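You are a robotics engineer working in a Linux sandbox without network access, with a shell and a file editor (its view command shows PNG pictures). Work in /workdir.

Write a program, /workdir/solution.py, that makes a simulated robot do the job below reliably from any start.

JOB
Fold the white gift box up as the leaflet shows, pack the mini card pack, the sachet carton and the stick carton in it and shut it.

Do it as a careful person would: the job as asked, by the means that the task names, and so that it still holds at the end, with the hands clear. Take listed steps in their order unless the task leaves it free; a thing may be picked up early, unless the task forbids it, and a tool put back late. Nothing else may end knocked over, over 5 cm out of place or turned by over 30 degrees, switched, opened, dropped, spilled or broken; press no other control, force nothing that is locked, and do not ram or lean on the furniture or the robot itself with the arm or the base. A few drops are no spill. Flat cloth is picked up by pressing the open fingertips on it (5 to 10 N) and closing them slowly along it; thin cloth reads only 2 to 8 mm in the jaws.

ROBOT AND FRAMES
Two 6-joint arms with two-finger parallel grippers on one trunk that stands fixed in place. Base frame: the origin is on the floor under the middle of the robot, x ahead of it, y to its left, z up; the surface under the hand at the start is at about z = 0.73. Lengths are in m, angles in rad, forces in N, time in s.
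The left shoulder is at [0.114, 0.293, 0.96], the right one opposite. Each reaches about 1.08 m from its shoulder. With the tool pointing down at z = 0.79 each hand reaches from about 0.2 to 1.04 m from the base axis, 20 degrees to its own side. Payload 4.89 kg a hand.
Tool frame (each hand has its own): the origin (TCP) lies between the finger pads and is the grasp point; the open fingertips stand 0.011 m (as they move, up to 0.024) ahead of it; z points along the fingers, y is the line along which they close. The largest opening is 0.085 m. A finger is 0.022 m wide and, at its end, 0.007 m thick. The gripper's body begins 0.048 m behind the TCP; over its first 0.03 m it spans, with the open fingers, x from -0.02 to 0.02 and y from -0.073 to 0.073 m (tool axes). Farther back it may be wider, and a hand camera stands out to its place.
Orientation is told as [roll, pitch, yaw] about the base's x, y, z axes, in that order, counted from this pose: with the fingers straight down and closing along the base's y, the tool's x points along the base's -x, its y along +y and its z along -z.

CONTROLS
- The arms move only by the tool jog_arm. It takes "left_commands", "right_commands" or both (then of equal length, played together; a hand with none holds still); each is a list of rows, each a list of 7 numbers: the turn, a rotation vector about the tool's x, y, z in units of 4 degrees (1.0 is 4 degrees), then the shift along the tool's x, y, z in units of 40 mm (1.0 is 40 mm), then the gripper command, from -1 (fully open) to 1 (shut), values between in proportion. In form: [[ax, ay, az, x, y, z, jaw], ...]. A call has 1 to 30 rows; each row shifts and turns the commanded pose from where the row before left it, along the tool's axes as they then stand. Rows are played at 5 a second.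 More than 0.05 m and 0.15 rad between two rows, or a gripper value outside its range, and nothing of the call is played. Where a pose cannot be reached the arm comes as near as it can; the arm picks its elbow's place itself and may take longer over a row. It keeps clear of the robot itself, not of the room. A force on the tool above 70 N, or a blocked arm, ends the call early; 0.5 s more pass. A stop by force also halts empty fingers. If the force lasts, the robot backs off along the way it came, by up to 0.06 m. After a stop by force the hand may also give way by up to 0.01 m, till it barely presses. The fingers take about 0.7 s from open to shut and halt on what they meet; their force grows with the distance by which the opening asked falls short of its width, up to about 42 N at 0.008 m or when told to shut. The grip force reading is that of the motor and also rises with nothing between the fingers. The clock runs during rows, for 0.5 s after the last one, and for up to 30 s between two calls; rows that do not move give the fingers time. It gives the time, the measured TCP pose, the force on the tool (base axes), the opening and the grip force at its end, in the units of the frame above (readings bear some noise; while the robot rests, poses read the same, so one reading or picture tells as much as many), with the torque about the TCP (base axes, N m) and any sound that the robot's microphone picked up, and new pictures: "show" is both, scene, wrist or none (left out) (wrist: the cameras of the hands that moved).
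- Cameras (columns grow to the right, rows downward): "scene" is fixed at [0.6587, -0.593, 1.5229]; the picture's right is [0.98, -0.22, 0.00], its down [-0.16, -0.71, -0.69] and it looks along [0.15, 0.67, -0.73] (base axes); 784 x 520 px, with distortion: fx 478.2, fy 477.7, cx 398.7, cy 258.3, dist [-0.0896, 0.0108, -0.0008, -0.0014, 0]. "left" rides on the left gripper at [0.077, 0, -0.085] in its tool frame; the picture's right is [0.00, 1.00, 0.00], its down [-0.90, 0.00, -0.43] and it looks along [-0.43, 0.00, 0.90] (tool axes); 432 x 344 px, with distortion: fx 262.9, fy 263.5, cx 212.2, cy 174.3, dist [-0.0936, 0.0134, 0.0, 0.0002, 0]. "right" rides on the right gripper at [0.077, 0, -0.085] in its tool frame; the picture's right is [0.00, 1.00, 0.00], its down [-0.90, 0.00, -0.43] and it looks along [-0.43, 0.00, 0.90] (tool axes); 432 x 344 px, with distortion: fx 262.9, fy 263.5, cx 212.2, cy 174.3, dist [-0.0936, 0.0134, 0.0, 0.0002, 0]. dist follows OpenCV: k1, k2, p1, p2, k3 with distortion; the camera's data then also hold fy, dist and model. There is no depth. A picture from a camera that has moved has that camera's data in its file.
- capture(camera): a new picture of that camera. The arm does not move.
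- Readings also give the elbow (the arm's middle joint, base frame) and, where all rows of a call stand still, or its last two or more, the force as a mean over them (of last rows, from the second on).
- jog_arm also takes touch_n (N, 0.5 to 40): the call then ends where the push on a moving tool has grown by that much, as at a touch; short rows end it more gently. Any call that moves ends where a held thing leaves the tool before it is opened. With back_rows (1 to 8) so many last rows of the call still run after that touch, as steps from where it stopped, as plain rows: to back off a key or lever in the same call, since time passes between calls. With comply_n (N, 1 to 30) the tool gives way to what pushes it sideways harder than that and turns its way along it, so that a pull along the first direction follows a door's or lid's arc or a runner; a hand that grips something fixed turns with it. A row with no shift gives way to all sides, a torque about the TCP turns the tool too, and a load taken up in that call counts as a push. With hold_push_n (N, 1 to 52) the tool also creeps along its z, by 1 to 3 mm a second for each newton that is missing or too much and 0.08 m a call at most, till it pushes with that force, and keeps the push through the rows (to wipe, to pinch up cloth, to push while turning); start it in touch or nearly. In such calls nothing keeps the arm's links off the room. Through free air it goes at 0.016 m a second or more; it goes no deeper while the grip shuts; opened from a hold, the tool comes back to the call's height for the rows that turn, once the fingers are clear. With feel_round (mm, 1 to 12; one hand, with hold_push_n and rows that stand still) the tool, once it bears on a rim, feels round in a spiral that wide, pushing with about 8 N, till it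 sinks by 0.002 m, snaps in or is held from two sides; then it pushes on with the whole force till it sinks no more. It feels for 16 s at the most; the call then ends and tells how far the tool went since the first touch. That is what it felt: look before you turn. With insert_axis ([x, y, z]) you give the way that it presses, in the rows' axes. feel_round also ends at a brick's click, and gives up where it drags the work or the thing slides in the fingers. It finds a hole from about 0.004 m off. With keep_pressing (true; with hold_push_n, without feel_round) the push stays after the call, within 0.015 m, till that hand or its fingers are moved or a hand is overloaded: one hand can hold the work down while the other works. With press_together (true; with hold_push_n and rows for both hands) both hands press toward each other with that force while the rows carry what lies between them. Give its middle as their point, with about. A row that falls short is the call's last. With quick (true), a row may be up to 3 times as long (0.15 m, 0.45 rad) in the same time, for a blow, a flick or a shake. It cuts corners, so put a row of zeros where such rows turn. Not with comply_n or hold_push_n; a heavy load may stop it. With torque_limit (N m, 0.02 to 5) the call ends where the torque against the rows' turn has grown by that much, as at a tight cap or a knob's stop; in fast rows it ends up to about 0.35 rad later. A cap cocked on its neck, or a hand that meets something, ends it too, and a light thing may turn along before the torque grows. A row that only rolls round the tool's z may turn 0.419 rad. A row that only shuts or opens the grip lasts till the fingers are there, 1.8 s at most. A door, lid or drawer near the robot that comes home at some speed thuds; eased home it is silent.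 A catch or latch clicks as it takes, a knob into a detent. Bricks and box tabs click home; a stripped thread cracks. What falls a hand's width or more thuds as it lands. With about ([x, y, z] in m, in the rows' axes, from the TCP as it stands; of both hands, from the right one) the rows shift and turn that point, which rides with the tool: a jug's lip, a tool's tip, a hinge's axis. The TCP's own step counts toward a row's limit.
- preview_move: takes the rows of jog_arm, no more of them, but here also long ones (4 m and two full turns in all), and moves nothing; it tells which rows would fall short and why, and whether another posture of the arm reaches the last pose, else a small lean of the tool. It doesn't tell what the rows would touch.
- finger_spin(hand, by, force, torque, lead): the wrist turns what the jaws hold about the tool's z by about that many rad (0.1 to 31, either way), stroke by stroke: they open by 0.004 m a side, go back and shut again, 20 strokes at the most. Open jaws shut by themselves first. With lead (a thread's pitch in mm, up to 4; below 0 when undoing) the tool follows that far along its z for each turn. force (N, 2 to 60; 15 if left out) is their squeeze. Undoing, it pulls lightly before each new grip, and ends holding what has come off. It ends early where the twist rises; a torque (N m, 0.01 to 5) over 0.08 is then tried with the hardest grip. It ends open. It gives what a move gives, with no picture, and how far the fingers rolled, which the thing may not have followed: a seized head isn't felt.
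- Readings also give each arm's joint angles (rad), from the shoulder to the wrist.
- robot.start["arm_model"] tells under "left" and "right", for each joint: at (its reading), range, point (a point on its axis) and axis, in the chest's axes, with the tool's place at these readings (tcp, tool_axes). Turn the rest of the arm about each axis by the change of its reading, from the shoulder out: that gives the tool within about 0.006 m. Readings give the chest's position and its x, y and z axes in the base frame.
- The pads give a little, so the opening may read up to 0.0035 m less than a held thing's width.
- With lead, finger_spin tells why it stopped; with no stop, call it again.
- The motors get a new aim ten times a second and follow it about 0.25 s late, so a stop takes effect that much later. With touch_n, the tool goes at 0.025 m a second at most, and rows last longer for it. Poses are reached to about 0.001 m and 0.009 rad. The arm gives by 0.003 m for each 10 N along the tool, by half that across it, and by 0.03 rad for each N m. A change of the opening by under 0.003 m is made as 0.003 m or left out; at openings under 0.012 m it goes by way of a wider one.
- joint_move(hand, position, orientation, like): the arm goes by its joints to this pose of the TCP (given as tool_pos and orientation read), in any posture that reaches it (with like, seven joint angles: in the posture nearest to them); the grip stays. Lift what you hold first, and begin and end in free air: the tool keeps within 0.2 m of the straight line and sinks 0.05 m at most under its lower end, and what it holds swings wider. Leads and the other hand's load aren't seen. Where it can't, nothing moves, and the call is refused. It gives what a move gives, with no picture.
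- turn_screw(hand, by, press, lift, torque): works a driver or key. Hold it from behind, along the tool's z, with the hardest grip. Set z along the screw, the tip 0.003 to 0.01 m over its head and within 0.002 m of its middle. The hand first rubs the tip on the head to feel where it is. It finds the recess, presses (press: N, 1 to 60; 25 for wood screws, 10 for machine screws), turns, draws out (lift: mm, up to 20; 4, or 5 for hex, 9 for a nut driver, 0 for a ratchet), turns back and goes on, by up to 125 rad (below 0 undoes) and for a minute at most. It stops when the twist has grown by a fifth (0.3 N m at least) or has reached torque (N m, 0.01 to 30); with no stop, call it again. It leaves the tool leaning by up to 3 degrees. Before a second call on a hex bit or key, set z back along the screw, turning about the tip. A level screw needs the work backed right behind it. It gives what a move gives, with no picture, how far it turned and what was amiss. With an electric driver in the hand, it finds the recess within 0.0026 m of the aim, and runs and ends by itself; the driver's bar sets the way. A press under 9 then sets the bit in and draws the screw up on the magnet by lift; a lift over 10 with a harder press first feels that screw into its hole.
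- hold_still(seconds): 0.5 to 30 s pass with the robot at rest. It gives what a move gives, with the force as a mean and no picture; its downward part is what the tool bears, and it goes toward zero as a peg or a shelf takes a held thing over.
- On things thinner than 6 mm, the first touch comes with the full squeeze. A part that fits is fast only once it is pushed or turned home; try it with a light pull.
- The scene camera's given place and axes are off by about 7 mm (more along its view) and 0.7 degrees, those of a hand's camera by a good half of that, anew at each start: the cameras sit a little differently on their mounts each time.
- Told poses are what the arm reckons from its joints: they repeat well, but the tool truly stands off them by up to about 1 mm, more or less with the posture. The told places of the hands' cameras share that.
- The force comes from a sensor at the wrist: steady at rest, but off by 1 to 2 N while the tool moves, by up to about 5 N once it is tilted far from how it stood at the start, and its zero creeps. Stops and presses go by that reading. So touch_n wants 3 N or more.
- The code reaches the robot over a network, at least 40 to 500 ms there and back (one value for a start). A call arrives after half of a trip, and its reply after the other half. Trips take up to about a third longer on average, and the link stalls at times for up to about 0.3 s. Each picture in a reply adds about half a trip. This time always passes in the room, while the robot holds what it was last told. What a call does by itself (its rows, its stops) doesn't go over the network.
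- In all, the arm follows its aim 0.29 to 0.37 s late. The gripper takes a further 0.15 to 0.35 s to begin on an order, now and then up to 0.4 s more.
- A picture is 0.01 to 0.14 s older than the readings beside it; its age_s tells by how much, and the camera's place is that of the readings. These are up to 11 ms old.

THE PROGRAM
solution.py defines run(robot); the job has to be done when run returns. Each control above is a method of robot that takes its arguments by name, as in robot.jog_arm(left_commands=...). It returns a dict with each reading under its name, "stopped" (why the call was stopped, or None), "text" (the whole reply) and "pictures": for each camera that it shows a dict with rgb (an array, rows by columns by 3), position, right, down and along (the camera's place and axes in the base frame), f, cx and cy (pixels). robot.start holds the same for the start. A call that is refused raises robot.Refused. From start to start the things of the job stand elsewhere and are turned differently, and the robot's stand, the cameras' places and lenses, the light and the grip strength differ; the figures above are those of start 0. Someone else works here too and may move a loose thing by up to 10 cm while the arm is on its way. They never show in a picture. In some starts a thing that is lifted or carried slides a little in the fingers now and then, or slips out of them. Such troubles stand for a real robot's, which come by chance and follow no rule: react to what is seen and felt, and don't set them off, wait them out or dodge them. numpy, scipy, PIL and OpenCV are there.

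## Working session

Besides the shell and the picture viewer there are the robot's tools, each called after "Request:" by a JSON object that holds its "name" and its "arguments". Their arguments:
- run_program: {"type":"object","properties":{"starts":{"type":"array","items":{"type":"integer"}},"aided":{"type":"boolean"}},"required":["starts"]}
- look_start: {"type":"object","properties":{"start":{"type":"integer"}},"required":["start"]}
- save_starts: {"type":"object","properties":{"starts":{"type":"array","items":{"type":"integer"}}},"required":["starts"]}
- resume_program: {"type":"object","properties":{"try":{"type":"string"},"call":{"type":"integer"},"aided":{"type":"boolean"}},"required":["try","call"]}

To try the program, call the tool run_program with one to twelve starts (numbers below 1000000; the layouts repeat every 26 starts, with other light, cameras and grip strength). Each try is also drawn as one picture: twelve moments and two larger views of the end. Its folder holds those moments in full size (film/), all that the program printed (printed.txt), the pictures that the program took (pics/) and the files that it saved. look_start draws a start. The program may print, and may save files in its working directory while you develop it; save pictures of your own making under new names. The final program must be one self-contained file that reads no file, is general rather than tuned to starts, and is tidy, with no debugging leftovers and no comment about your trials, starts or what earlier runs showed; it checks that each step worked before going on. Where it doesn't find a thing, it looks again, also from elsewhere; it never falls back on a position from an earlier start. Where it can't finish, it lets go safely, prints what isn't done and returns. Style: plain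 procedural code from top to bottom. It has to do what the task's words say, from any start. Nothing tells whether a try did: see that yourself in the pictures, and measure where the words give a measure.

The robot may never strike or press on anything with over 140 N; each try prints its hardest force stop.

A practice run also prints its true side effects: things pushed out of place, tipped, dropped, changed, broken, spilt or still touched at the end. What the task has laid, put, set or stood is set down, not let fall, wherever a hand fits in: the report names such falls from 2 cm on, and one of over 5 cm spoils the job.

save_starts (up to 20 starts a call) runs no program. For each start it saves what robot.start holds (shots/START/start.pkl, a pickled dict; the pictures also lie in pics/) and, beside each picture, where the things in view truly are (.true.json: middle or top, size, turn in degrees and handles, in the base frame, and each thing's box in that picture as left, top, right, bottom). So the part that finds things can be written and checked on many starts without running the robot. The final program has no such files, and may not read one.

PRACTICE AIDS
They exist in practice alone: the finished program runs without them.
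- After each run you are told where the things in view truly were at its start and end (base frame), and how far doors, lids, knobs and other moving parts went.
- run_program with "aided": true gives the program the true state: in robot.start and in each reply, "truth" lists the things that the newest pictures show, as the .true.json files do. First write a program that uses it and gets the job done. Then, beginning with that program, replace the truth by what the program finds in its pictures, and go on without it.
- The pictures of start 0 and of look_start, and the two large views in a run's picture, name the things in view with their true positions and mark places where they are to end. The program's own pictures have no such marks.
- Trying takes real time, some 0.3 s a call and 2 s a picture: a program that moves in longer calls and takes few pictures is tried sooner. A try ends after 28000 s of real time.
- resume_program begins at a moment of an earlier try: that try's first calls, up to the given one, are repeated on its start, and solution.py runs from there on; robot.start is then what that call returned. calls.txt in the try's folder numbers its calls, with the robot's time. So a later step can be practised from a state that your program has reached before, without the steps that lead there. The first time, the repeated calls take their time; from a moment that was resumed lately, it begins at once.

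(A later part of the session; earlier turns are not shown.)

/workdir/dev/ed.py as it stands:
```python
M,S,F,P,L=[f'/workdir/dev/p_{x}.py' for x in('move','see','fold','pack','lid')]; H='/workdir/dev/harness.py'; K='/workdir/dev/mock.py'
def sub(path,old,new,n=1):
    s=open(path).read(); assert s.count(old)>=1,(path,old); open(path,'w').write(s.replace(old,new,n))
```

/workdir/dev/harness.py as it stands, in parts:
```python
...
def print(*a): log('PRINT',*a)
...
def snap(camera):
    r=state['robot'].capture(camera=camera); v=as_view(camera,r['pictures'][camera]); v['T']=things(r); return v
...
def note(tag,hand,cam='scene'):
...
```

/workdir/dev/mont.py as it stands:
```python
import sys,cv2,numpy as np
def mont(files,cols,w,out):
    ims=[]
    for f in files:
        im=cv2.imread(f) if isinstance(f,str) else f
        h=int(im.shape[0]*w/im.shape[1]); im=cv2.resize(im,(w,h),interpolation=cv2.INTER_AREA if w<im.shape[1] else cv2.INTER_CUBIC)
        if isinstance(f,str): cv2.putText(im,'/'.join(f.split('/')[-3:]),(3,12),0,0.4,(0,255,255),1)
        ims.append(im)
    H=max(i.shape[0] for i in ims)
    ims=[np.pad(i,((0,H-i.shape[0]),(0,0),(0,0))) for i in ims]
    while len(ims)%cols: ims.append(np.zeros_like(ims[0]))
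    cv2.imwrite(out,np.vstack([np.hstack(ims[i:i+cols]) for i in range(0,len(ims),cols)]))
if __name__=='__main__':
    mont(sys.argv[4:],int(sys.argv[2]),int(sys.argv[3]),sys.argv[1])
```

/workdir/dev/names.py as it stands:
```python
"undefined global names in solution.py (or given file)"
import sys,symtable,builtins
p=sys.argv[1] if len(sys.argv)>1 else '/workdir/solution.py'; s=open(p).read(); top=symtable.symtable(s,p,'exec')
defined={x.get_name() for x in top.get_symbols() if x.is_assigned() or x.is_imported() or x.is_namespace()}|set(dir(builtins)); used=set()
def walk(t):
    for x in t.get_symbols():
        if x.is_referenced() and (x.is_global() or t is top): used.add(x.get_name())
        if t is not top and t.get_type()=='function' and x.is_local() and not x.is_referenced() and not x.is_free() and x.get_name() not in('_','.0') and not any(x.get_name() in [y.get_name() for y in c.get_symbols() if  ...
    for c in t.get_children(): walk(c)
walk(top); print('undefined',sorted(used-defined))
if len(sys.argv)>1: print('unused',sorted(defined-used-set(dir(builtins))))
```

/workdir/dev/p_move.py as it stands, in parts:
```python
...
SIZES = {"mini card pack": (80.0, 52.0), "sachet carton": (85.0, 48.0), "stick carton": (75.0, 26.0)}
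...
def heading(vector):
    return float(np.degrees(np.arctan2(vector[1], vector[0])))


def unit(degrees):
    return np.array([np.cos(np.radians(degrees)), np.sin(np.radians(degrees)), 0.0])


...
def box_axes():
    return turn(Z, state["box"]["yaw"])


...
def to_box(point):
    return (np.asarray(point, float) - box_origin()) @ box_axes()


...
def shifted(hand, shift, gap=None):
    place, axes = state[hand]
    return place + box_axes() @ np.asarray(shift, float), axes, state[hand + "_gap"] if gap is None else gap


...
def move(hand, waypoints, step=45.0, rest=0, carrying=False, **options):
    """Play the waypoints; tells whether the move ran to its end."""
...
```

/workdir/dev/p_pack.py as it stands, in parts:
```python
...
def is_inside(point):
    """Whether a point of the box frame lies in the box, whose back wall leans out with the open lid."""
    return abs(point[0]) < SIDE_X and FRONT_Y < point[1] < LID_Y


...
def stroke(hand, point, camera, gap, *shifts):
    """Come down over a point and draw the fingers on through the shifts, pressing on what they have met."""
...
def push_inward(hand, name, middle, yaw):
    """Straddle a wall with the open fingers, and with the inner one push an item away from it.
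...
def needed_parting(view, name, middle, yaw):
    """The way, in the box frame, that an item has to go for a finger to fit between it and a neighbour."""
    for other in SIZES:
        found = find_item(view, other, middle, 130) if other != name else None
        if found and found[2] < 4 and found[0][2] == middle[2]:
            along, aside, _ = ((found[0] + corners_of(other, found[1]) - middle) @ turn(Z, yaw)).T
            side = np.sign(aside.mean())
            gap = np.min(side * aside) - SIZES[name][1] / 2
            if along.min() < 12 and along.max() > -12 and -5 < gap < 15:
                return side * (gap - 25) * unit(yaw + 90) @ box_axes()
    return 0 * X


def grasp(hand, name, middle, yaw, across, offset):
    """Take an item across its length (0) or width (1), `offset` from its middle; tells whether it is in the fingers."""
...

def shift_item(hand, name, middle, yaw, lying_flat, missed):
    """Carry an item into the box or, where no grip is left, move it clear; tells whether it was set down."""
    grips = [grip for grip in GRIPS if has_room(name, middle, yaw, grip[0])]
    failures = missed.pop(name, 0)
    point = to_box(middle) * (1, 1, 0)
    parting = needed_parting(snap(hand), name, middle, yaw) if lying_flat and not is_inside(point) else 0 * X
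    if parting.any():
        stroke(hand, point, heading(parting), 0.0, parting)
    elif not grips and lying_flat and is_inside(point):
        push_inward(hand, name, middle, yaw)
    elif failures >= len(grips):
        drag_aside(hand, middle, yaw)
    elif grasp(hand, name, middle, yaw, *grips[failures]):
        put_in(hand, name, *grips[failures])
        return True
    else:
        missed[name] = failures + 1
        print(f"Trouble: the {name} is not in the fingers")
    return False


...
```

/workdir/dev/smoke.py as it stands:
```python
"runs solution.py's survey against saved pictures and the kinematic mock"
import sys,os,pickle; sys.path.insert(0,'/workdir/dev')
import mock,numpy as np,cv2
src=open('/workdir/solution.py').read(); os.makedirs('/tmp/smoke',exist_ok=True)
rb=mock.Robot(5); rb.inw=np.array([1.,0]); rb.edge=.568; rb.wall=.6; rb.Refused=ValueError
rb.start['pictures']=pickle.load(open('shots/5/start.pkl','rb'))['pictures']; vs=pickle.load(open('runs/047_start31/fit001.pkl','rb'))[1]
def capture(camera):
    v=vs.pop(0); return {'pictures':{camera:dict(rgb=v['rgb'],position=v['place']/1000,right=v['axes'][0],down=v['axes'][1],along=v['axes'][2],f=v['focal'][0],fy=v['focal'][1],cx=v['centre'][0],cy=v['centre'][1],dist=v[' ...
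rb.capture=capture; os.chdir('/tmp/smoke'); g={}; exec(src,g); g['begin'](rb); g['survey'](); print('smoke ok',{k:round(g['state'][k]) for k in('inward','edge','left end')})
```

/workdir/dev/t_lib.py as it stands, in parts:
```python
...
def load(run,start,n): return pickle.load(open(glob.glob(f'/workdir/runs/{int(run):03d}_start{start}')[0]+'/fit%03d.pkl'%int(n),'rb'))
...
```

Request:
{"name": "resume_program", "arguments": {"try": "108_start10413", "call": 212, "aided": true}}

```text
start 10413: the program ran to its end; ended at 1567 s after 424 calls; force stops 0; side effects: none; picture: runs/111_start10413/film.png
truly, at the start (base frame, m): white gift box middle [0.786, 0.074, 0.731], turned 170.0 degrees; mini card pack middle [0.856, 0.401, 0.742], turned 92.0 degrees; white gift box inside top [0.785, 0.072, 0.733], turned 170.0 degrees; sachet carton middle [0.776, 0.398, 0.742], turned 91.0 degrees; stick carton middle [0.923, 0.404, 0.742], turned 93.0 degrees; white gift box right lid wing middle [0.632, -0.123, 0.731], turned to 0.0 degrees (shut 90.0, open 0.0); white gift box right back ear middle [0.639, -0.01, 0.731], turned to 0.0 degrees (shut 90.0, open 0.0); white gift box lid middle [0.75, -0.139, 0.731], turned to 0.0 degrees (shut 90.0, open 0.0); white gift box back wall middle [0.767, -0.035, 0.731], turned to -0.0 degrees (shut 90.0, open 0.0); white gift box right side middle [0.657, 0.096, 0.731], turned to 0.0 degrees (shut 90.0, open 0.0); white gift box lid flap middle [0.733, -0.239, 0.731], turned to 0.0 degrees (shut 90.0, open 0.0); white gift box left lid wing middle [0.867, -0.162, 0.731], turned to 0.0 degrees (shut 90.0, open 0.0); white gift box left back ear middle [0.897, -0.054, 0.731], turned to 0.0 degrees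 (shut 90.0, open 0.0); white gift box right front ear middle [0.675, 0.202, 0.731], turned to -0.0 degrees (shut 90.0, open 0.0); white gift box front wall middle [0.804, 0.183, 0.731], turned to -0.0 degrees (shut 90.0, open 0.0); white gift box left side middle [0.915, 0.053, 0.731], turned to 0.0 degrees (shut 90.0, open 0.0)
truly, at the end (base frame, m): white gift box middle [0.739, -0.035, 0.731], turned -180.0 degrees; mini card pack middle [0.836, 0.378, 0.742], turned 93.0 degrees; white gift box inside top [0.739, -0.036, 0.733], turned -180.0 degrees; sachet carton middle [0.776, 0.398, 0.742], turned 91.0 degrees; stick carton middle [0.737, -0.09, 0.741], turned 180.0 degrees; gift tray middle [0.844, 0.401, 0.736], turned 92.0 degrees; white gift box wall top middle [0.739, 0.044, 0.789], turned to 91.3 degrees (shut 90.0, open 0.0); white gift box front wall middle [0.739, 0.047, 0.761], turned to 89.5 degrees (shut 90.0, open 0.0); white gift box inner wall middle [0.739, 0.04, 0.761], turned to 88.0 degrees (shut 90.0, open 0.0); white gift box right lid wing middle [0.643, -0.234, 0.807], turned to 94.0 degrees (shut 90.0, open 0.0); white gift box lid flap middle [0.739, -0.305, 0.839], turned to 78.6 degrees (shut 90.0, open 0.0); white gift box left side middle [0.841, -0.035, 0.761], turned to 89.5 degrees (shut 90.0, open 0.0)
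truly, parts that move: white gift box right lid wing turns from 90 (shut) to 0 (open) degrees: 0 at the start, 0 to 94 on the way, 94 at the end; white gift box right back ear turns from 90 (shut) to 0 (open) degrees: 0 at the start, 0 to 92.5 on the way, 92.5 at the end; white gift box lid turns from 90 (shut) to 0 (open) degrees: 0 at the start, -0.5 to 0 on the way, -0.5 at the end; white gift box back wall turns from 90 (shut) to 0 (open) degrees: -0 at the start, -0 to 23.8 on the way, 23.8 at the end; white gift box right side turns from 90 (shut) to 0 (open) degrees: 0 at the start, 0 to 89.3 on the way, 89.3 at the end; white gift box lid flap turns from 90 (shut) to 0 (open) degrees: 0 at the start, 0 to 78.6 on the way, 78.6 at the end; white gift box left lid wing turns from 90 (shut) to 0 (open) degrees: 0 at the start, 0 to 94.5 on the way, 94.5 at the end; white gift box left back ear turns from 90 (shut) to 0 (open) degrees: 0 at the start, 0 to 88.2 on the way, 88.2 at the end
```

```bash
cd /workdir && head -60 runs/111_start10413/log.txt | cut -c1-190; tail -5 runs/111_start10413/log.txt | cut -c1-190
```

```text
== pack t712 13:00:48 cpu0
 item1 mini s [ -97. -412.] r0.8 err [0.5 0. ] 1 z742
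 item2 sach s [ -37. -431.] r1.2 err [ 0.7 -1. ] 2 z742
 item3 stic s [-184. -438.] r0.5 err [ 0.8 -0.8] 1 z742
 survey4 [738.3 -34. ] 180 [0.84, 0.88] err [ 0.8 -1. ] -0.1 wt:86/91 iw:94/88
 fit5 t726 moved [-0.3  1. ] -0.3 sh0.89 err [0.5 0. ] -0.5 wt:86/91 iw:94/88 bw:18/24
 item6 mini l [ -93. -413.] r0.6 err [-1.2 -0.5] -0 z742
 item7 mini l [ -94. -412.] r0.5 err [-0.7 -1.5] -1 z742
 item8 sach l [ -33. -432.] r0.4 err [-0.9 -1.1] 1 z742
   stop l [ -94. -412.   19.] F [-0. -1. -0.] stopped in row 19 (left hand): the force on the tool changed by as muc
touch l t741 [ -94. -412.   19.] e [0. 0. 0.] F [-0. -1. -0.] w0.0 
dragged l t743 [-110. -413.   19.] e [0. 0. 0.] F [ 2. -0.  1.] w0.0 
 fit9 t752 moved [0.5 0.2] -0.1 sh0.91 err [1.  0.3] -0.5 wt:86/91 iw:94/88 bw:18/24
 item10 mini l [ -93. -414.] r0.6 err [-1.   0.1] 0 z742
 item11 mini l [ -93. -413.] r0.6 err [-0.6 -1.6] -1 z742
 fit12 t763 moved [0.1 0.1] 0.0 sh0.89 err [1.1 0.4] -0.5 wt:86/91 iw:94/88 bw:18/24
 item13 sach l [ -33. -433.] r0.5 err [-1.  -0.7] 0 z742
 item14 sach l [ -34. -432.] r0.5 err [-0.5 -1.6] 0 z742
 item14 mini l [ -93. -412.] r0.4 err [-1.  -2.5] -0 z742
   stop l [ -34. -432.   19.] F [ 0. -0.  1.] stopped in row 19 (left hand): the force on the tool changed by as muc
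touch l t779 [ -34. -432.   19.] e [0. 0. 0.] F [ 0. -0.  1.] w0.0 
dragged l t782 [ -18. -431.   19.] e [0. 0. 0.] F [-2. -0.  2.] w0.0 
 fit15 t789 moved [0.1 0. ] 0.0 sh0.89 err [1.2 0.4] -0.5 wt:86/91 iw:94/88 bw:18/24
 item16 sach l [ -34. -433.] r0.5 err [-0.8 -0.8] 0 z742
 item17 sach l [ -34. -432.] r0.5 err [-0.7 -1.5] 0 z742
 fit18 t800 moved [-0.3  0.2] -0.0 sh0.92 err [1.  0.5] -0.5 wt:86/91 iw:94/88 bw:18/24
 item19 stic l [-180. -440.] r0.6 err [-1.2 -1. ] -1 z742
 item20 stic l [-180. -440.] r0.5 err [-0.7 -1.5] -0 z742
 item21 mini l [ -93. -413.] r0.5 err [-1.3 -1.1] 0 z742
 item21 sach l [-115. -343.] r7.2 err [ 80.1 -91.5] -86 z742
grasp l t818 [-180. -440.    6.] e [-0.2 -0.2 -1.5] F [ 0. -1.  0.] w25.7 
set l t830 [-0. 54.  5.] e [-0.2  0.5  0.1] F [ 0. -0.  4.] w25.7 
 fit22 t835 moved [ 0.2 -0.1] 0.0 sh0.90 err [1.1 0.4] -0.5 wt:86/91 iw:94/88 bw:18/24
 item23 stic l [ 2. 55.] r0.4 err [-1.5 -0.7] 1 z741
 item24 stic l [ 1. 56.] r0.3 err [-1.1 -1.4] 0 z741
 fit25 t845 moved [-0.1  0. ] -0.0 sh0.90 err [1.  0.4] -0.5 wt:86/91 iw:94/88 bw:18/24
 item26 mini l [ -93. -414.] r0.5 err [-1.2 -0.2] -1 z742
 item27 mini l [ -94. -413.] r0.5 err [-0.7 -1.5] -1 z742
 item28 sach l [ -33. -433.] r0.4 err [-0.8 -1.1] 1 z742
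   stop l [ -94. -413.   19.] F [ 1. -0.  2.] stopped in row 19 (left hand): the force on the tool changed by as muc
touch l t860 [ -94. -413.   19.] e [0. 0. 0.] F [ 1. -0.  2.] w0.0 
dragged l t862 [-110. -414.   19.] e [0. 0. 0.] F [3. 0. 3.] w0.0 
 fit29 t870 moved [ 0.3 -0. ] 0.0 sh0.91 err [1.3 0.4] -0.5 wt:86/91 iw:94/88 bw:18/24
 item30 mini l [ -94. -414.] r0.5 err [-1.   0.3] -0 z742
 item31 mini l [ -94. -413.] r0.6 err [-0.4 -1.6] -1 z742
 fit32 t881 moved [-0.6  0. ] -0.0 sh0.88 err [0.8 0.4] -0.5 wt:86/91 iw:94/88 bw:18/24
 item33 sach l [ -33. -433.] r0.5 err [-0.9 -0.7] 0 z742
 item34 sach l [ -33. -432.] r0.5 err [-0.5 -1.5] 0 z742
 item35 mini l [ -93. -412.] r0.4 err [-0.8 -2.2] -0 z742
   stop l [ -34. -432.   19.] F [1. 0. 0.] stopped in row 19 (left hand): the force on the tool changed by as muc
touch l t896 [ -34. -432.   19.] e [0. 0. 0.] F [1. 0. 0.] w0.0 
dragged l t899 [ -17. -431.   19.] e [0. 0. 0.] F [-2.  1.  3.] w0.0 
 fit36 t906 moved [ 0.2 -0.2] -0.0 sh0.90 err [1.  0.2] -0.5 wt:86/91 iw:94/88 bw:18/24
 item37 sach l [ -33. -432.] r0.5 err [-0.9 -1.1] 0 z742
 item38 sach l [ -33. -432.] r0.5 err [-0.6 -1.6] 0 z742
 fit39 t917 moved [0.1 0.1] 0.0 sh0.90 err [1.1 0.4] -0.5 wt:86/91 iw:94/88 bw:18/24
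 item40 mini l [ -93. -414.] r0.6 err [-1.2 -0.4] -0 z742
 item41 mini l [ -94. -413.] r0.6 err [-0.4 -1.4] -0 z742
 item42 sach l [ -34. -433.] r0.4 err [-0.5 -1. ] 1 z742
   stop l [ -95. -412.   19.] F [ 1. -0.  1.] stopped in row 19 (left hand): the force on the tool changed by as muc
FAIL Unfinished('not packed: mini card pack, sachet carton') ['pack:1375', 'pack_items:1363']
left [ -16.9 -432.2   98.1] e [0. 0. 0.] F [-0.3 -0.1 -0.1] q [ -9.  36.   0.  85. 122.  90.  -8.]
right [308.2 485.8 220.2] e [ 1.1 -0.2 -0.1] F [0.1 0.3 0.1] q [-36. -13.   0. 129. 116.  90. -21.]
time: 1565.1
wt:91 fw:90 iw:88 nw:94 fl:79 fs:90
```

```bash
cd /workdir && dev/final; ls runs/077_start111/pics | grep left.png | tr '\n' ' '; echo; ls runs/081_start5224/pics | grep "png" | tr '\n' ' '; echo; cat runs/077_start111/printed.txt runs/081_start5224/printed.txt
```

```text
1529 lines; longest 120
000_left.png 249_left.png 251_left.png 253_left.png 255_left.png 257_left.png 264_left.png 266_left.png 268_left.png 273_left.png 275_left.png 277_left.png 287_left.png 289_left.png 291_left.png 293_left.png 295_left.png 298_left.png 303_left.png 305_left.png 307_left.png 312_left.png 315_left.png 317_left.png 326_left.png 328_left.png 330_left.png 339_left.png 341_left.png 343_left.png 345_left.png 347_left.png 349_left.png 358_left.png 360_left.png 362_left.png 
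000_left.png 000_right.png 000_scene.png 003_right.png 005_right.png 008_right.png 009_scene.png 016_right.png 023_right.png 049_right.png 057_right.png 074_right.png 107_right.png 126_right.png 151_right.png 158_right.png 178_right.png 198_right.png 213_right.png 227_right.png 234_right.png 235_scene.png 236_scene.png 237_scene.png 240_left.png 242_left.png 244_left.png 246_left.png 248_left.png 257_left.png 259_left.png 261_left.png 263_left.png 265_left.png 267_left.png 277_left.png 279_left.png 281_left.png 283_left.png 285_left.png 287_left.png 295_left.png 297_left.png 299_left.png 301_left.png 303_left.png 305_left.png 307_left.png 309_left.png 312_left.png 317_left.png 319_left.png 321_left.png 323_left.png 325_left.png 327_left.png 329_left.png 331_left.png 333_left.png 339_left.png 341_left.png 343_left.png 345_left.png 347_left.png 349_left.png 351_left.png 353_left.png 355_left.png 360_left.png 363_left.png 365_left.png 367_left.png 369_left.png 371_left.png 373_left.png 375_left.png 377_left.png 382_left.png 384_left.png 386_left.png 388_left.png 390_left.png 393_left.png 395_left.png 397_left.png 399_left.png 402_right.png 433_right.png 
Trouble: the mini card pack is not in the fingers
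Trouble: the sachet carton is not in the fingers
Trouble: the mini card pack is not in the fingers
Trouble: the sachet carton is not in the fingers
The box is folded, packed and shut.
Trouble: the item slipped out of the fingers
Trouble: the stick carton is not in the fingers
Trouble: the stick carton is not in the fingers
Trouble: the stick carton is not in the fingers
Trouble: the stick carton is not in the fingers
The box is folded, packed and shut.
```

```bash
cd /workdir && P=runs/077_start111/pics; Q=runs/081_start5224/pics; python dev/mont.py /tmp/m.png 4 330 $P/257_left.png $P/268_left.png $P/277_left.png $P/298_left.png $P/307_left.png $P/317_left.png $P/330_left.png $P/349_left.png $Q/248_left.png $Q/312_left.png $Q/333_left.png $Q/355_left.png; python - <<'E'
import glob,json
f=sorted(glob.glob('shots/*/pics/000_scene.true.json')+glob.glob('shots/*/*.true.json'))[:12]
for x in f:
    t=json.load(open(x)); t=t['things'] if isinstance(t,dict) else t
    for o in t:
        if 'tray' in o['name']: print(x,o); raise SystemExit
E
```

```text
shots/10/pics/000_scene.true.json {'name': 'gift tray', 'centre': [0.894, 0.331, 0.736], 'size': [0.15, 0.24, 0.012], 'yaw': 78.0, 'tilt': 0, 'foot_top_z': [0.73, 0.742], 'box': [280, 122, 392, 211]}
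```

View /tmp/m.png

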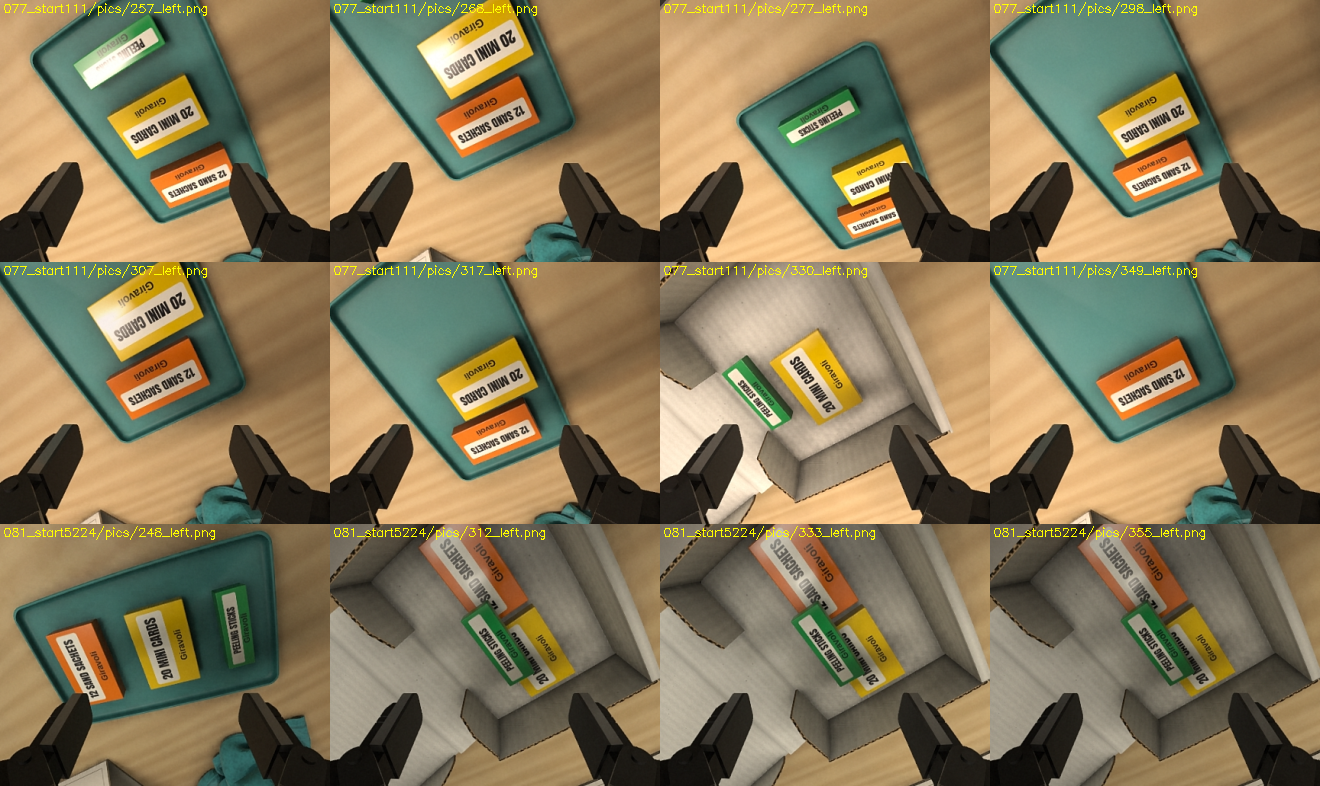

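```bash
cd /workdir && cat > /tmp/e.py <<'E'
exec(open('dev/ed.py').read())
sub(P, '''return side * (gap - 25) * unit(yaw + 90) @ box_axes()''', '''return side * (gap - 23) * unit(yaw + 90) @ box_axes()''')
sub(P, '''    point = to_box(middle) * (1, 1, 0)
    parting = needed_parting(snap(hand), name, middle, yaw) if lying_flat and not is_inside(point) else 0 * X
    if parting.any():
        stroke(hand, point, heading(parting), 0.0, parting)
    elif not grips and lying_flat and is_inside(point):
        push_inward(hand, name, middle, yaw)
''', '''    inside = is_inside(to_box(middle))
    parting = needed_parting(snap(hand), name, middle, yaw) if lying_flat and not inside else 0 * X
    if parting.any() and failures < 2:
        if SIZES[name][0] < 82 and not set_aside(hand, name, middle, yaw, parting):
            missed[name] = failures + 1
    elif not grips and lying_flat and inside:
        push_inward(hand, name, middle, yaw)
''')
sub(P, '''def shift_item(hand, name''', '''def set_aside(hand, name, middle, yaw, shift):
    """Take an item by its ends and put it down a little way off; tells whether it came along."""
    if not grasp(hand, name, middle, yaw, 0, 0.0):
        return False
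    move(hand, [shifted(hand, way) for way in (4 * Z, 4 * Z + shift, shift)], step=4, carrying=True, touch_n=6)
    note("set", hand, None)
    return True


def shift_item(hand, name''')
sub(P, '''    """Carry an item into the box or, where no grip is left, move it clear; tells whether it was set down."""''',
'''    """Carry an item into the box or, where no grip is left, move it clear; tells whether it was set down.

    One that lies close beside another and is too long to take by its ends waits till the other has been moved.
    """''')
E
python /tmp/e.py && dev/mk pack,shut_box 108 pack s=10413 v=1
```

```text
resume 108_start10413 ['212', '712.2', 's', 'jog_arm']
```

Request:
{"name": "resume_program", "arguments": {"try": "108_start10413", "call": 212, "aided": true}}

```text
start 10413: the program ran to its end; ended at 1020 s after 145 calls; force stops 0; side effects: none; picture: runs/112_start10413/film.png
truly, at the start (base frame, m): white gift box middle [0.786, 0.074, 0.731], turned 170.0 degrees; mini card pack middle [0.856, 0.401, 0.742], turned 92.0 degrees; white gift box inside top [0.785, 0.072, 0.733], turned 170.0 degrees; sachet carton middle [0.776, 0.398, 0.742], turned 91.0 degrees; stick carton middle [0.923, 0.404, 0.742], turned 93.0 degrees; white gift box right lid wing middle [0.632, -0.123, 0.731], turned to 0.0 degrees (shut 90.0, open 0.0); white gift box right back ear middle [0.639, -0.01, 0.731], turned to 0.0 degrees (shut 90.0, open 0.0); white gift box lid middle [0.75, -0.139, 0.731], turned to 0.0 degrees (shut 90.0, open 0.0); white gift box back wall middle [0.767, -0.035, 0.731], turned to -0.0 degrees (shut 90.0, open 0.0); white gift box right side middle [0.657, 0.096, 0.731], turned to 0.0 degrees (shut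 90.0, open 0.0); white gift box lid flap middle [0.733, -0.239, 0.731], turned to 0.0 degrees (shut 90.0, open 0.0); white gift box left lid wing middle [0.867, -0.162, 0.731], turned to 0.0 degrees (shut 90.0, open 0.0); white gift box left back ear middle [0.897, -0.054, 0.731], turned to 0.0 degrees (shut 90.0, open 0.0); white gift box right front ear middle [0.675, 0.202, 0.731], turned to -0.0 degrees (shut 90.0, open 0.0); white gift box front wall middle [0.804, 0.183, 0.731], turned to -0.0 degrees (shut 90.0, open 0.0); white gift box left side middle [0.915, 0.053, 0.731], turned to 0.0 degrees (shut 90.0, open 0.0)
truly, at the end (base frame, m): white gift box middle [0.739, -0.033, 0.731], turned 180.0 degrees; sachet carton middle [0.697, -0.03, 0.741], turned 179.0 degrees; stick carton middle [0.737, -0.089, 0.741], turned 179.0 degrees; white gift box lid middle [0.739, -0.04, 0.789], turned to 92.6 degrees (shut 90.0, open 0.0); white gift box wall top middle [0.74, 0.046, 0.789], turned to 91.3 degrees (shut 90.0, open 0.0); white gift box back wall middle [0.739, -0.116, 0.761], turned to 87.9 degrees (shut 90.0, open 0.0); white gift box lid flap middle [0.74, 0.037, 0.764], turned to 87.3 degrees (shut 90.0, open 0.0); white gift box left side middle [0.841, -0.033, 0.761], turned to 89.4 degrees (shut 90.0, open 0.0); white gift box inner wall middle [0.74, 0.042, 0.761], turned to 88.0 degrees (shut 90.0, open 0.0); white gift box front wall middle [0.74, 0.049, 0.761], turned to 89.5 degrees (shut 90.0, open 0.0); white gift box right lid wing middle [0.644, -0.036, 0.766], turned to 93.9 degrees (shut 90.0, open 0.0); white gift box right side middle [0.638, -0.032, 0.761], turned to 89.5 degrees (shut 90.0, open 0.0); white gift box right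 front ear middle [0.667, 0.046, 0.761], turned to 89.6 degrees (shut 90.0, open 0.0); box leaflet middle [1.148, 0.042, 0.863], turned -83.0 degrees; gift tray middle [0.844, 0.401, 0.736], turned 92.0 degrees
truly, parts that move: white gift box right lid wing turns from 90 (shut) to 0 (open) degrees: 0 at the start, 0 to 94 on the way, 93.9 at the end; white gift box right back ear turns from 90 (shut) to 0 (open) degrees: 0 at the start, 0 to 92.5 on the way, 90.3 at the end; white gift box lid turns from 90 (shut) to 0 (open) degrees: 0 at the start, -0.5 to 92.9 on the way, 92.6 at the end; white gift box back wall turns from 90 (shut) to 0 (open) degrees: -0 at the start, -0 to 90.4 on the way, 87.9 at the end; white gift box right side turns from 90 (shut) to 0 (open) degrees: 0 at the start, 0 to 89.5 on the way, 89.5 at the end; white gift box lid flap turns from 90 (shut) to 0 (open) degrees: 0 at the start, 0 to 108.1 on the way, 87.3 at the end; white gift box left lid wing turns from 90 (shut) to 0 (open) degrees: 0 at the start, 0 to 94.5 on the way, 94.4 at the end; white gift box left back ear turns from 90 (shut) to 0 (open) degrees: 0 at the start, 0 to 90.1 on the way, 89.5 at the end
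```

```bash
cd /workdir && grep -v "^ fit" runs/112_start10413/log.txt | head -48 | cut -c1-170
```

```text
== pack t712 13:09:25 cpu0
 item1 mini s [ -97. -412.] r0.8 err [0.5 0. ] 1 z742
 item2 sach s [ -37. -431.] r1.2 err [ 0.7 -1. ] 2 z742
 item3 stic s [-184. -438.] r0.5 err [ 0.8 -0.8] 1 z742
 survey4 [738.3 -34. ] 180 [0.85, 0.89] err [ 0.8 -1. ] -0.1 wt:86/91 iw:94/88
 item6 mini l [ -93. -413.] r0.5 err [-0.9 -0.5] -1 z742
 item7 mini l [ -93. -412.] r0.6 err [-0.7 -1.5] -1 z742
 item7 sach l [ -33. -432.] r0.5 err [-0.8 -1. ] 1 z742
grasp l t743 [ -94. -413.    9.] e [-0.7 -0.6  2. ] F [-0.  1.  4.] w80.0 
set l t745 [-108. -413.   10.] e [-0.4 -0.5  2.3] F [ 2. -1.  3.] w80.0 
 item9 mini l [-107. -413.] r0.6 err [-1.1 -0.2] -0 z742
 item10 mini l [-108. -412.] r0.5 err [-0.4 -1.9] -0 z742
 item12 sach l [ -33. -433.] r0.6 err [-1.1 -0.3] 0 z742
 item13 sach l [ -33. -432.] r0.6 err [-0.5 -1.4] 0 z742
 item14 mini l [-107. -411.] r0.6 err [-1.3 -2.7] 1 z742
grasp l t780 [ -33. -432.    8.] e [0.2 0.3 0.5] F [-0.  0.  0.] w47.2 
set l t790 [43. -3.  7.] e [0.5 0.6 2. ] F [0. 1. 3.] w47.2 
 item16 sach l [46. -3.] r0.5 err [-1.3 -0. ] 1 z741
 item17 sach l [45. -2.] r0.6 err [-1.2 -0.8] 1 z741
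grasp l t811 [46. -2.  8.] e [0.2 0.6 1. ] F [ 0. -0.  1.] w47.6 
set l t818 [43. -4.  9.] e [0.4 0.2 3.6] F [ 1. -1.  4.] w47.6 
 item19 sach l [43. -4.] r0.6 err [-1.4  0.5] 1 z741
 item20 sach l [42. -3.] r0.7 err [-1.4 -0.8] 1 z741
 item22 stic l [-179. -441.] r0.6 err [-1.1 -0.8] -1 z742
 item23 stic l [-179. -441.] r0.4 err [-0.9 -1.2] -1 z742
 item24 mini l [-106. -413.] r0.4 err [-1.2 -1.6] 0 z742
 item24 sach l [-114. -343.] r6.9 err [158.7 337.6] 7 z741
grasp l t850 [-179. -441.    7.] e [ 0.  -0.2 -0. ] F [-0. -1.  1.] w25.7 
   stop l [-0. 54.  6.] F [-0. -1.  1.] stopped in row 19 (left hand): the force on the tool changed by as muc
set l t862 [-0. 54.  6.] e [0. 0. 0.] F [-0. -1.  1.] w25.7 
 item26 stic l [ 1. 55.] r0.4 err [-0.6 -0. ] 1 z741
 item27 stic l [ 1. 56.] r0.4 err [-0.3 -0.7] 1 z741
 item29 mini l [-107. -414.] r0.6 err [-1.2 -0.5] -0 z742
 item30 mini l [-107. -413.] r0.5 err [-0.9 -1.8] -0 z742
grasp l t894 [-107. -413.    8.] e [-0.   0.   0.1] F [0. 0. 1.] w51.9 
set l t904 [-44.  -4.   6.] e [ 0.2 -0.4  1.4] F [-1.  0.  2.] w51.9 
 item32 mini l [-41.  -4.] r0.5 err [-1.5  0.2] -0 z741
 item33 mini l [-41.  -3.] r0.7 err [-1.4 -0.8] 0 z741
== shut_box t921 13:10:54 cpu4
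pin l t938 [ 71. -74.  67.] e [0. 0. 0.] F [ 1.  2. 22.] w0.0 
lift r t950 [ 45. 134. 176.] e [-0.  -0.5  0.2] F [ 0.  1. -1.] w69.8 box[-1.4 -0.2] 0.1 nfe:90 l:8 wt:91 fl:79 nw:94 fw:90 iw:88 ns:89 fwg:94 nbe:92 bw:79
over r t957 [ 45.  17. 130.] e [-0.1 -0.3  0.1] F [-1.  1.  1.] w70.6 box[-1.4 -0.2] 0.1 nfe:90 l:49 nw:94 wt:91 fl:79 fw:90 iw:88 ns:89 nbe:92 bw:90 fwg:94
fork r t964 [45. 60. 73.] e [ 0.1 -0.3  0.1] F [1. 1. 2.] w70.6 box[-1.4 -0.2] 0.1 nbe:92 l:48 bw:90 nw:94 wt:91 fw:90 iw:88 ns:89 fl:79 fbe:90 fwg:94
up l t966 [ 70. -75.  81.] e [0. 0. 0.] F [0. 0. 0.] w0.0 box[-1.4 -0.2] 0.1 nbe:92 nfe:90 bw:90 l:48 nw:94 wt:91 fl:79 ns:89 fw:90 iw:88 fbe:90 fwg:94
aside l t969 [  47. -103.  102.] e [0. 0. 0.] F [0. 0. 0.] w0.0 box[-1.4 -0.2] 0.1 nbe:92 bw:90 l:48 nw:94 fl:79 wt:91 nfe:90 ns:89 fw:90 iw:88 fbe:90 fwg:94
fork r t971 [44. 56. 67.] e [-1.3 -0.4  0.2] F [-1.  1.  2.] w70.6 box[-2.3 -2.2] 0.1 nbe:92 bw:90 l:60 fl:78 nw:94 wt:91 nfe:90 ns:89 fw:90 iw:88 fbe:90 fwg:94
flap l t975 [ 47. -73.  89.] e [ 0.1 -0.   0. ] F [ 1. -1.  1.] w0.0 box[-1.3 -2.2] 0.1 nbe:92 fl:105 bw:90 l:61 nfe:90 wt:91 nw:94 fw:90 iw:88 ns:89 fbe:90 fwg:94
tuck l t978 [ 46. -72.  80.] e [-0.4  0.2  0.6] F [-1. -1.  2.] w0.0 box[-2.3 -1.2] 0.1 nbe:92 fl:107 bw:89 nfe:90 l:68 wt:91 nw:94 fw:90 iw:88 ns:89 fbe:90 fwg:94
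```

```bash
cd /workdir && dev/final && python dev/names.py solution.py | grep -v "unused local"; python dev/smoke.py; sed -n '/^def needed_parting/,/^def is_packed/p' solution.py; for d in runs/107_* runs/108_*; do python - $d <<'E'
import sys,glob,os
d=sys.argv[1]; p=sorted(os.path.basename(x) for x in glob.glob(d+'/pics/*.png'))
i=min(k for k,x in enumerate(p) if 'scene' in x and int(x[:3])>150)
print(d[-5:],sum('scene' not in x for x in p[i:]),end='; ')
E
done
```

```text
1541 lines; longest 120
undefined []
unused ['run']
smoke ok {'inward': 0, 'edge': 569, 'left end': 594}
def needed_parting(view, name, middle, yaw):
    """The way, in the box frame, that an item has to go for a finger to fit between it and a neighbour."""
    for other in SIZES:
        found = find_item(view, other, middle, 130) if other != name else None
        if found and found[2] < 4 and found[0][2] == middle[2]:
            along, aside, _ = ((found[0] + corners_of(other, found[1]) - middle) @ turn(Z, yaw)).T
            side = np.sign(aside.mean())
            gap = np.min(side * aside) - SIZES[name][1] / 2
            if along.min() < 12 and along.max() > -12 and -5 < gap < 15:
                return side * (gap - 23) * unit(yaw + 90) @ box_axes()
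    return 0 * X


def grasp(hand, name, middle, yaw, across, offset):
    """Take an item across its length (0) or width (1), `offset` from its middle; tells whether it is in the fingers."""
    size = SIZES[name][across]
    toward = heading(ARM_BASE[hand] - middle) - state["box"]["yaw"]
    lean = max(0.0, (stretch(hand, middle) - 905) / 4.6)
    axes = attitude(item_camera(hand, middle, yaw + 90 - 90 * across), toward, lean)
    axes = off_wall(hand, to_box(middle), axes) @ axes
    height = 7.5 + bulge(axes, Z) + 0.3 * size * abs(axes[2, 1])
    place, axes, _ = at(to_box(middle) + offset * unit(heading(axes[:, 0])) + height * Z, axes, size)
    gap = min(85.0, size + 14)
    travel(hand, [(place + 85 * Z, axes, gap)])
    if not move(hand, [(place, axes, gap)], step=5, touch_n=6):
        place = state[hand][0] + 1.5 * Z
    move(hand, [(place, axes, size - 5)], rest=4)
    return abs(opening(hand) - size + 0.5) < 2.5


def carry(hand, place, axes):
    """Carry the held item above the box's walls and lower it onto a place; tells whether it got down."""
    gap = state[hand + "_gap"]
    if not move(hand, [shifted(hand, LIFT * Z), (place + LIFT * Z, axes, gap)], step=25, rest=1, carrying=True):
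        return False
    for _ in range(2):
        move(hand, [(place - 2 * Z, axes, gap)], step=4, carrying=True, touch_n=6)
        if measured(hand)[0][2] < place[2] + 8:
            break
    return measured(hand)[0][2] < place[2] + 8 + ITEM_HEIGHT


def put_in(hand, name, across, offset):
    """Set the held item down in the box, or else back where it lay."""
    place, axes = state[hand]
    camera = item_camera(hand, box_origin(), state["box"]["yaw"] + 90 - 90 * across)
    level = attitude(camera, camera, -np.degrees(np.arcsin(axes[2, 0])))
    point = (*SLOTS[name], 7.0 + bulge(level, Z)) + offset * unit(camera)
    if not carry(hand, *at(point, level, SIZES[name][across])[:2]):
        carry(hand, place, axes)
        raise Unfinished(f"something is in the way of the {name}")


def set_aside(hand, name, middle, yaw, shift):
    """Take an item by its ends and put it down a little way off; tells whether it came along."""
    if not grasp(hand, name, middle, yaw, 0, 0.0):
        return False
    move(hand, [shifted(hand, way) for way in (4 * Z, 4 * Z + shift, shift)], step=4, carrying=True, touch_n=6)
    return True


def shift_item(hand, name, middle, yaw, lying_flat, missed):
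    """Carry an item into the box or, where no grip is left, move it clear; tells whether it was set down.

    One that lies close beside another and is too long to take by its ends waits till the other has been moved.
    """
    grips = [grip for grip in GRIPS if has_room(name, middle, yaw, grip[0])]
    failures = missed.pop(name, 0)
    inside = is_inside(to_box(middle))
    parting = needed_parting(snap(hand), name, middle, yaw) if lying_flat and not inside else 0 * X
    if parting.any() and failures < 2:
        if SIZES[name][0] < 82 and not set_aside(hand, name, middle, yaw, parting):
            missed[name] = failures + 1
    elif not grips and lying_flat and inside:
        push_inward(hand, name, middle, yaw)
    elif failures >= len(grips):
        drag_aside(hand, middle, yaw)
    elif grasp(hand, name, middle, yaw, *grips[failures]):
        put_in(hand, name, *grips[failures])
        return True
    else:
        missed[name] = failures + 1
        print(f"Trouble: the {name} is not in the fingers")
    return False


def is_packed(name, middle, yaw, slack):
10400 22; 10401 20; 10402 27; 10403 22; 10404 24; 10405 22; 10406 22; 10407 22; 10408 22; 10409 24; 10423 22; 10425 22; 10410 22; 10411 28; 10412 28; 10413 82; 10414 22; 10415 32; 10416 22; 10417 31; 10418 22; 10419 22; 10420 20; 10422 24; 
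```

```bash
cd /workdir && mkdir -p bak/final7 && cp solution.py dev/p_*.py bak/final7/
```

```text
(no output)
```

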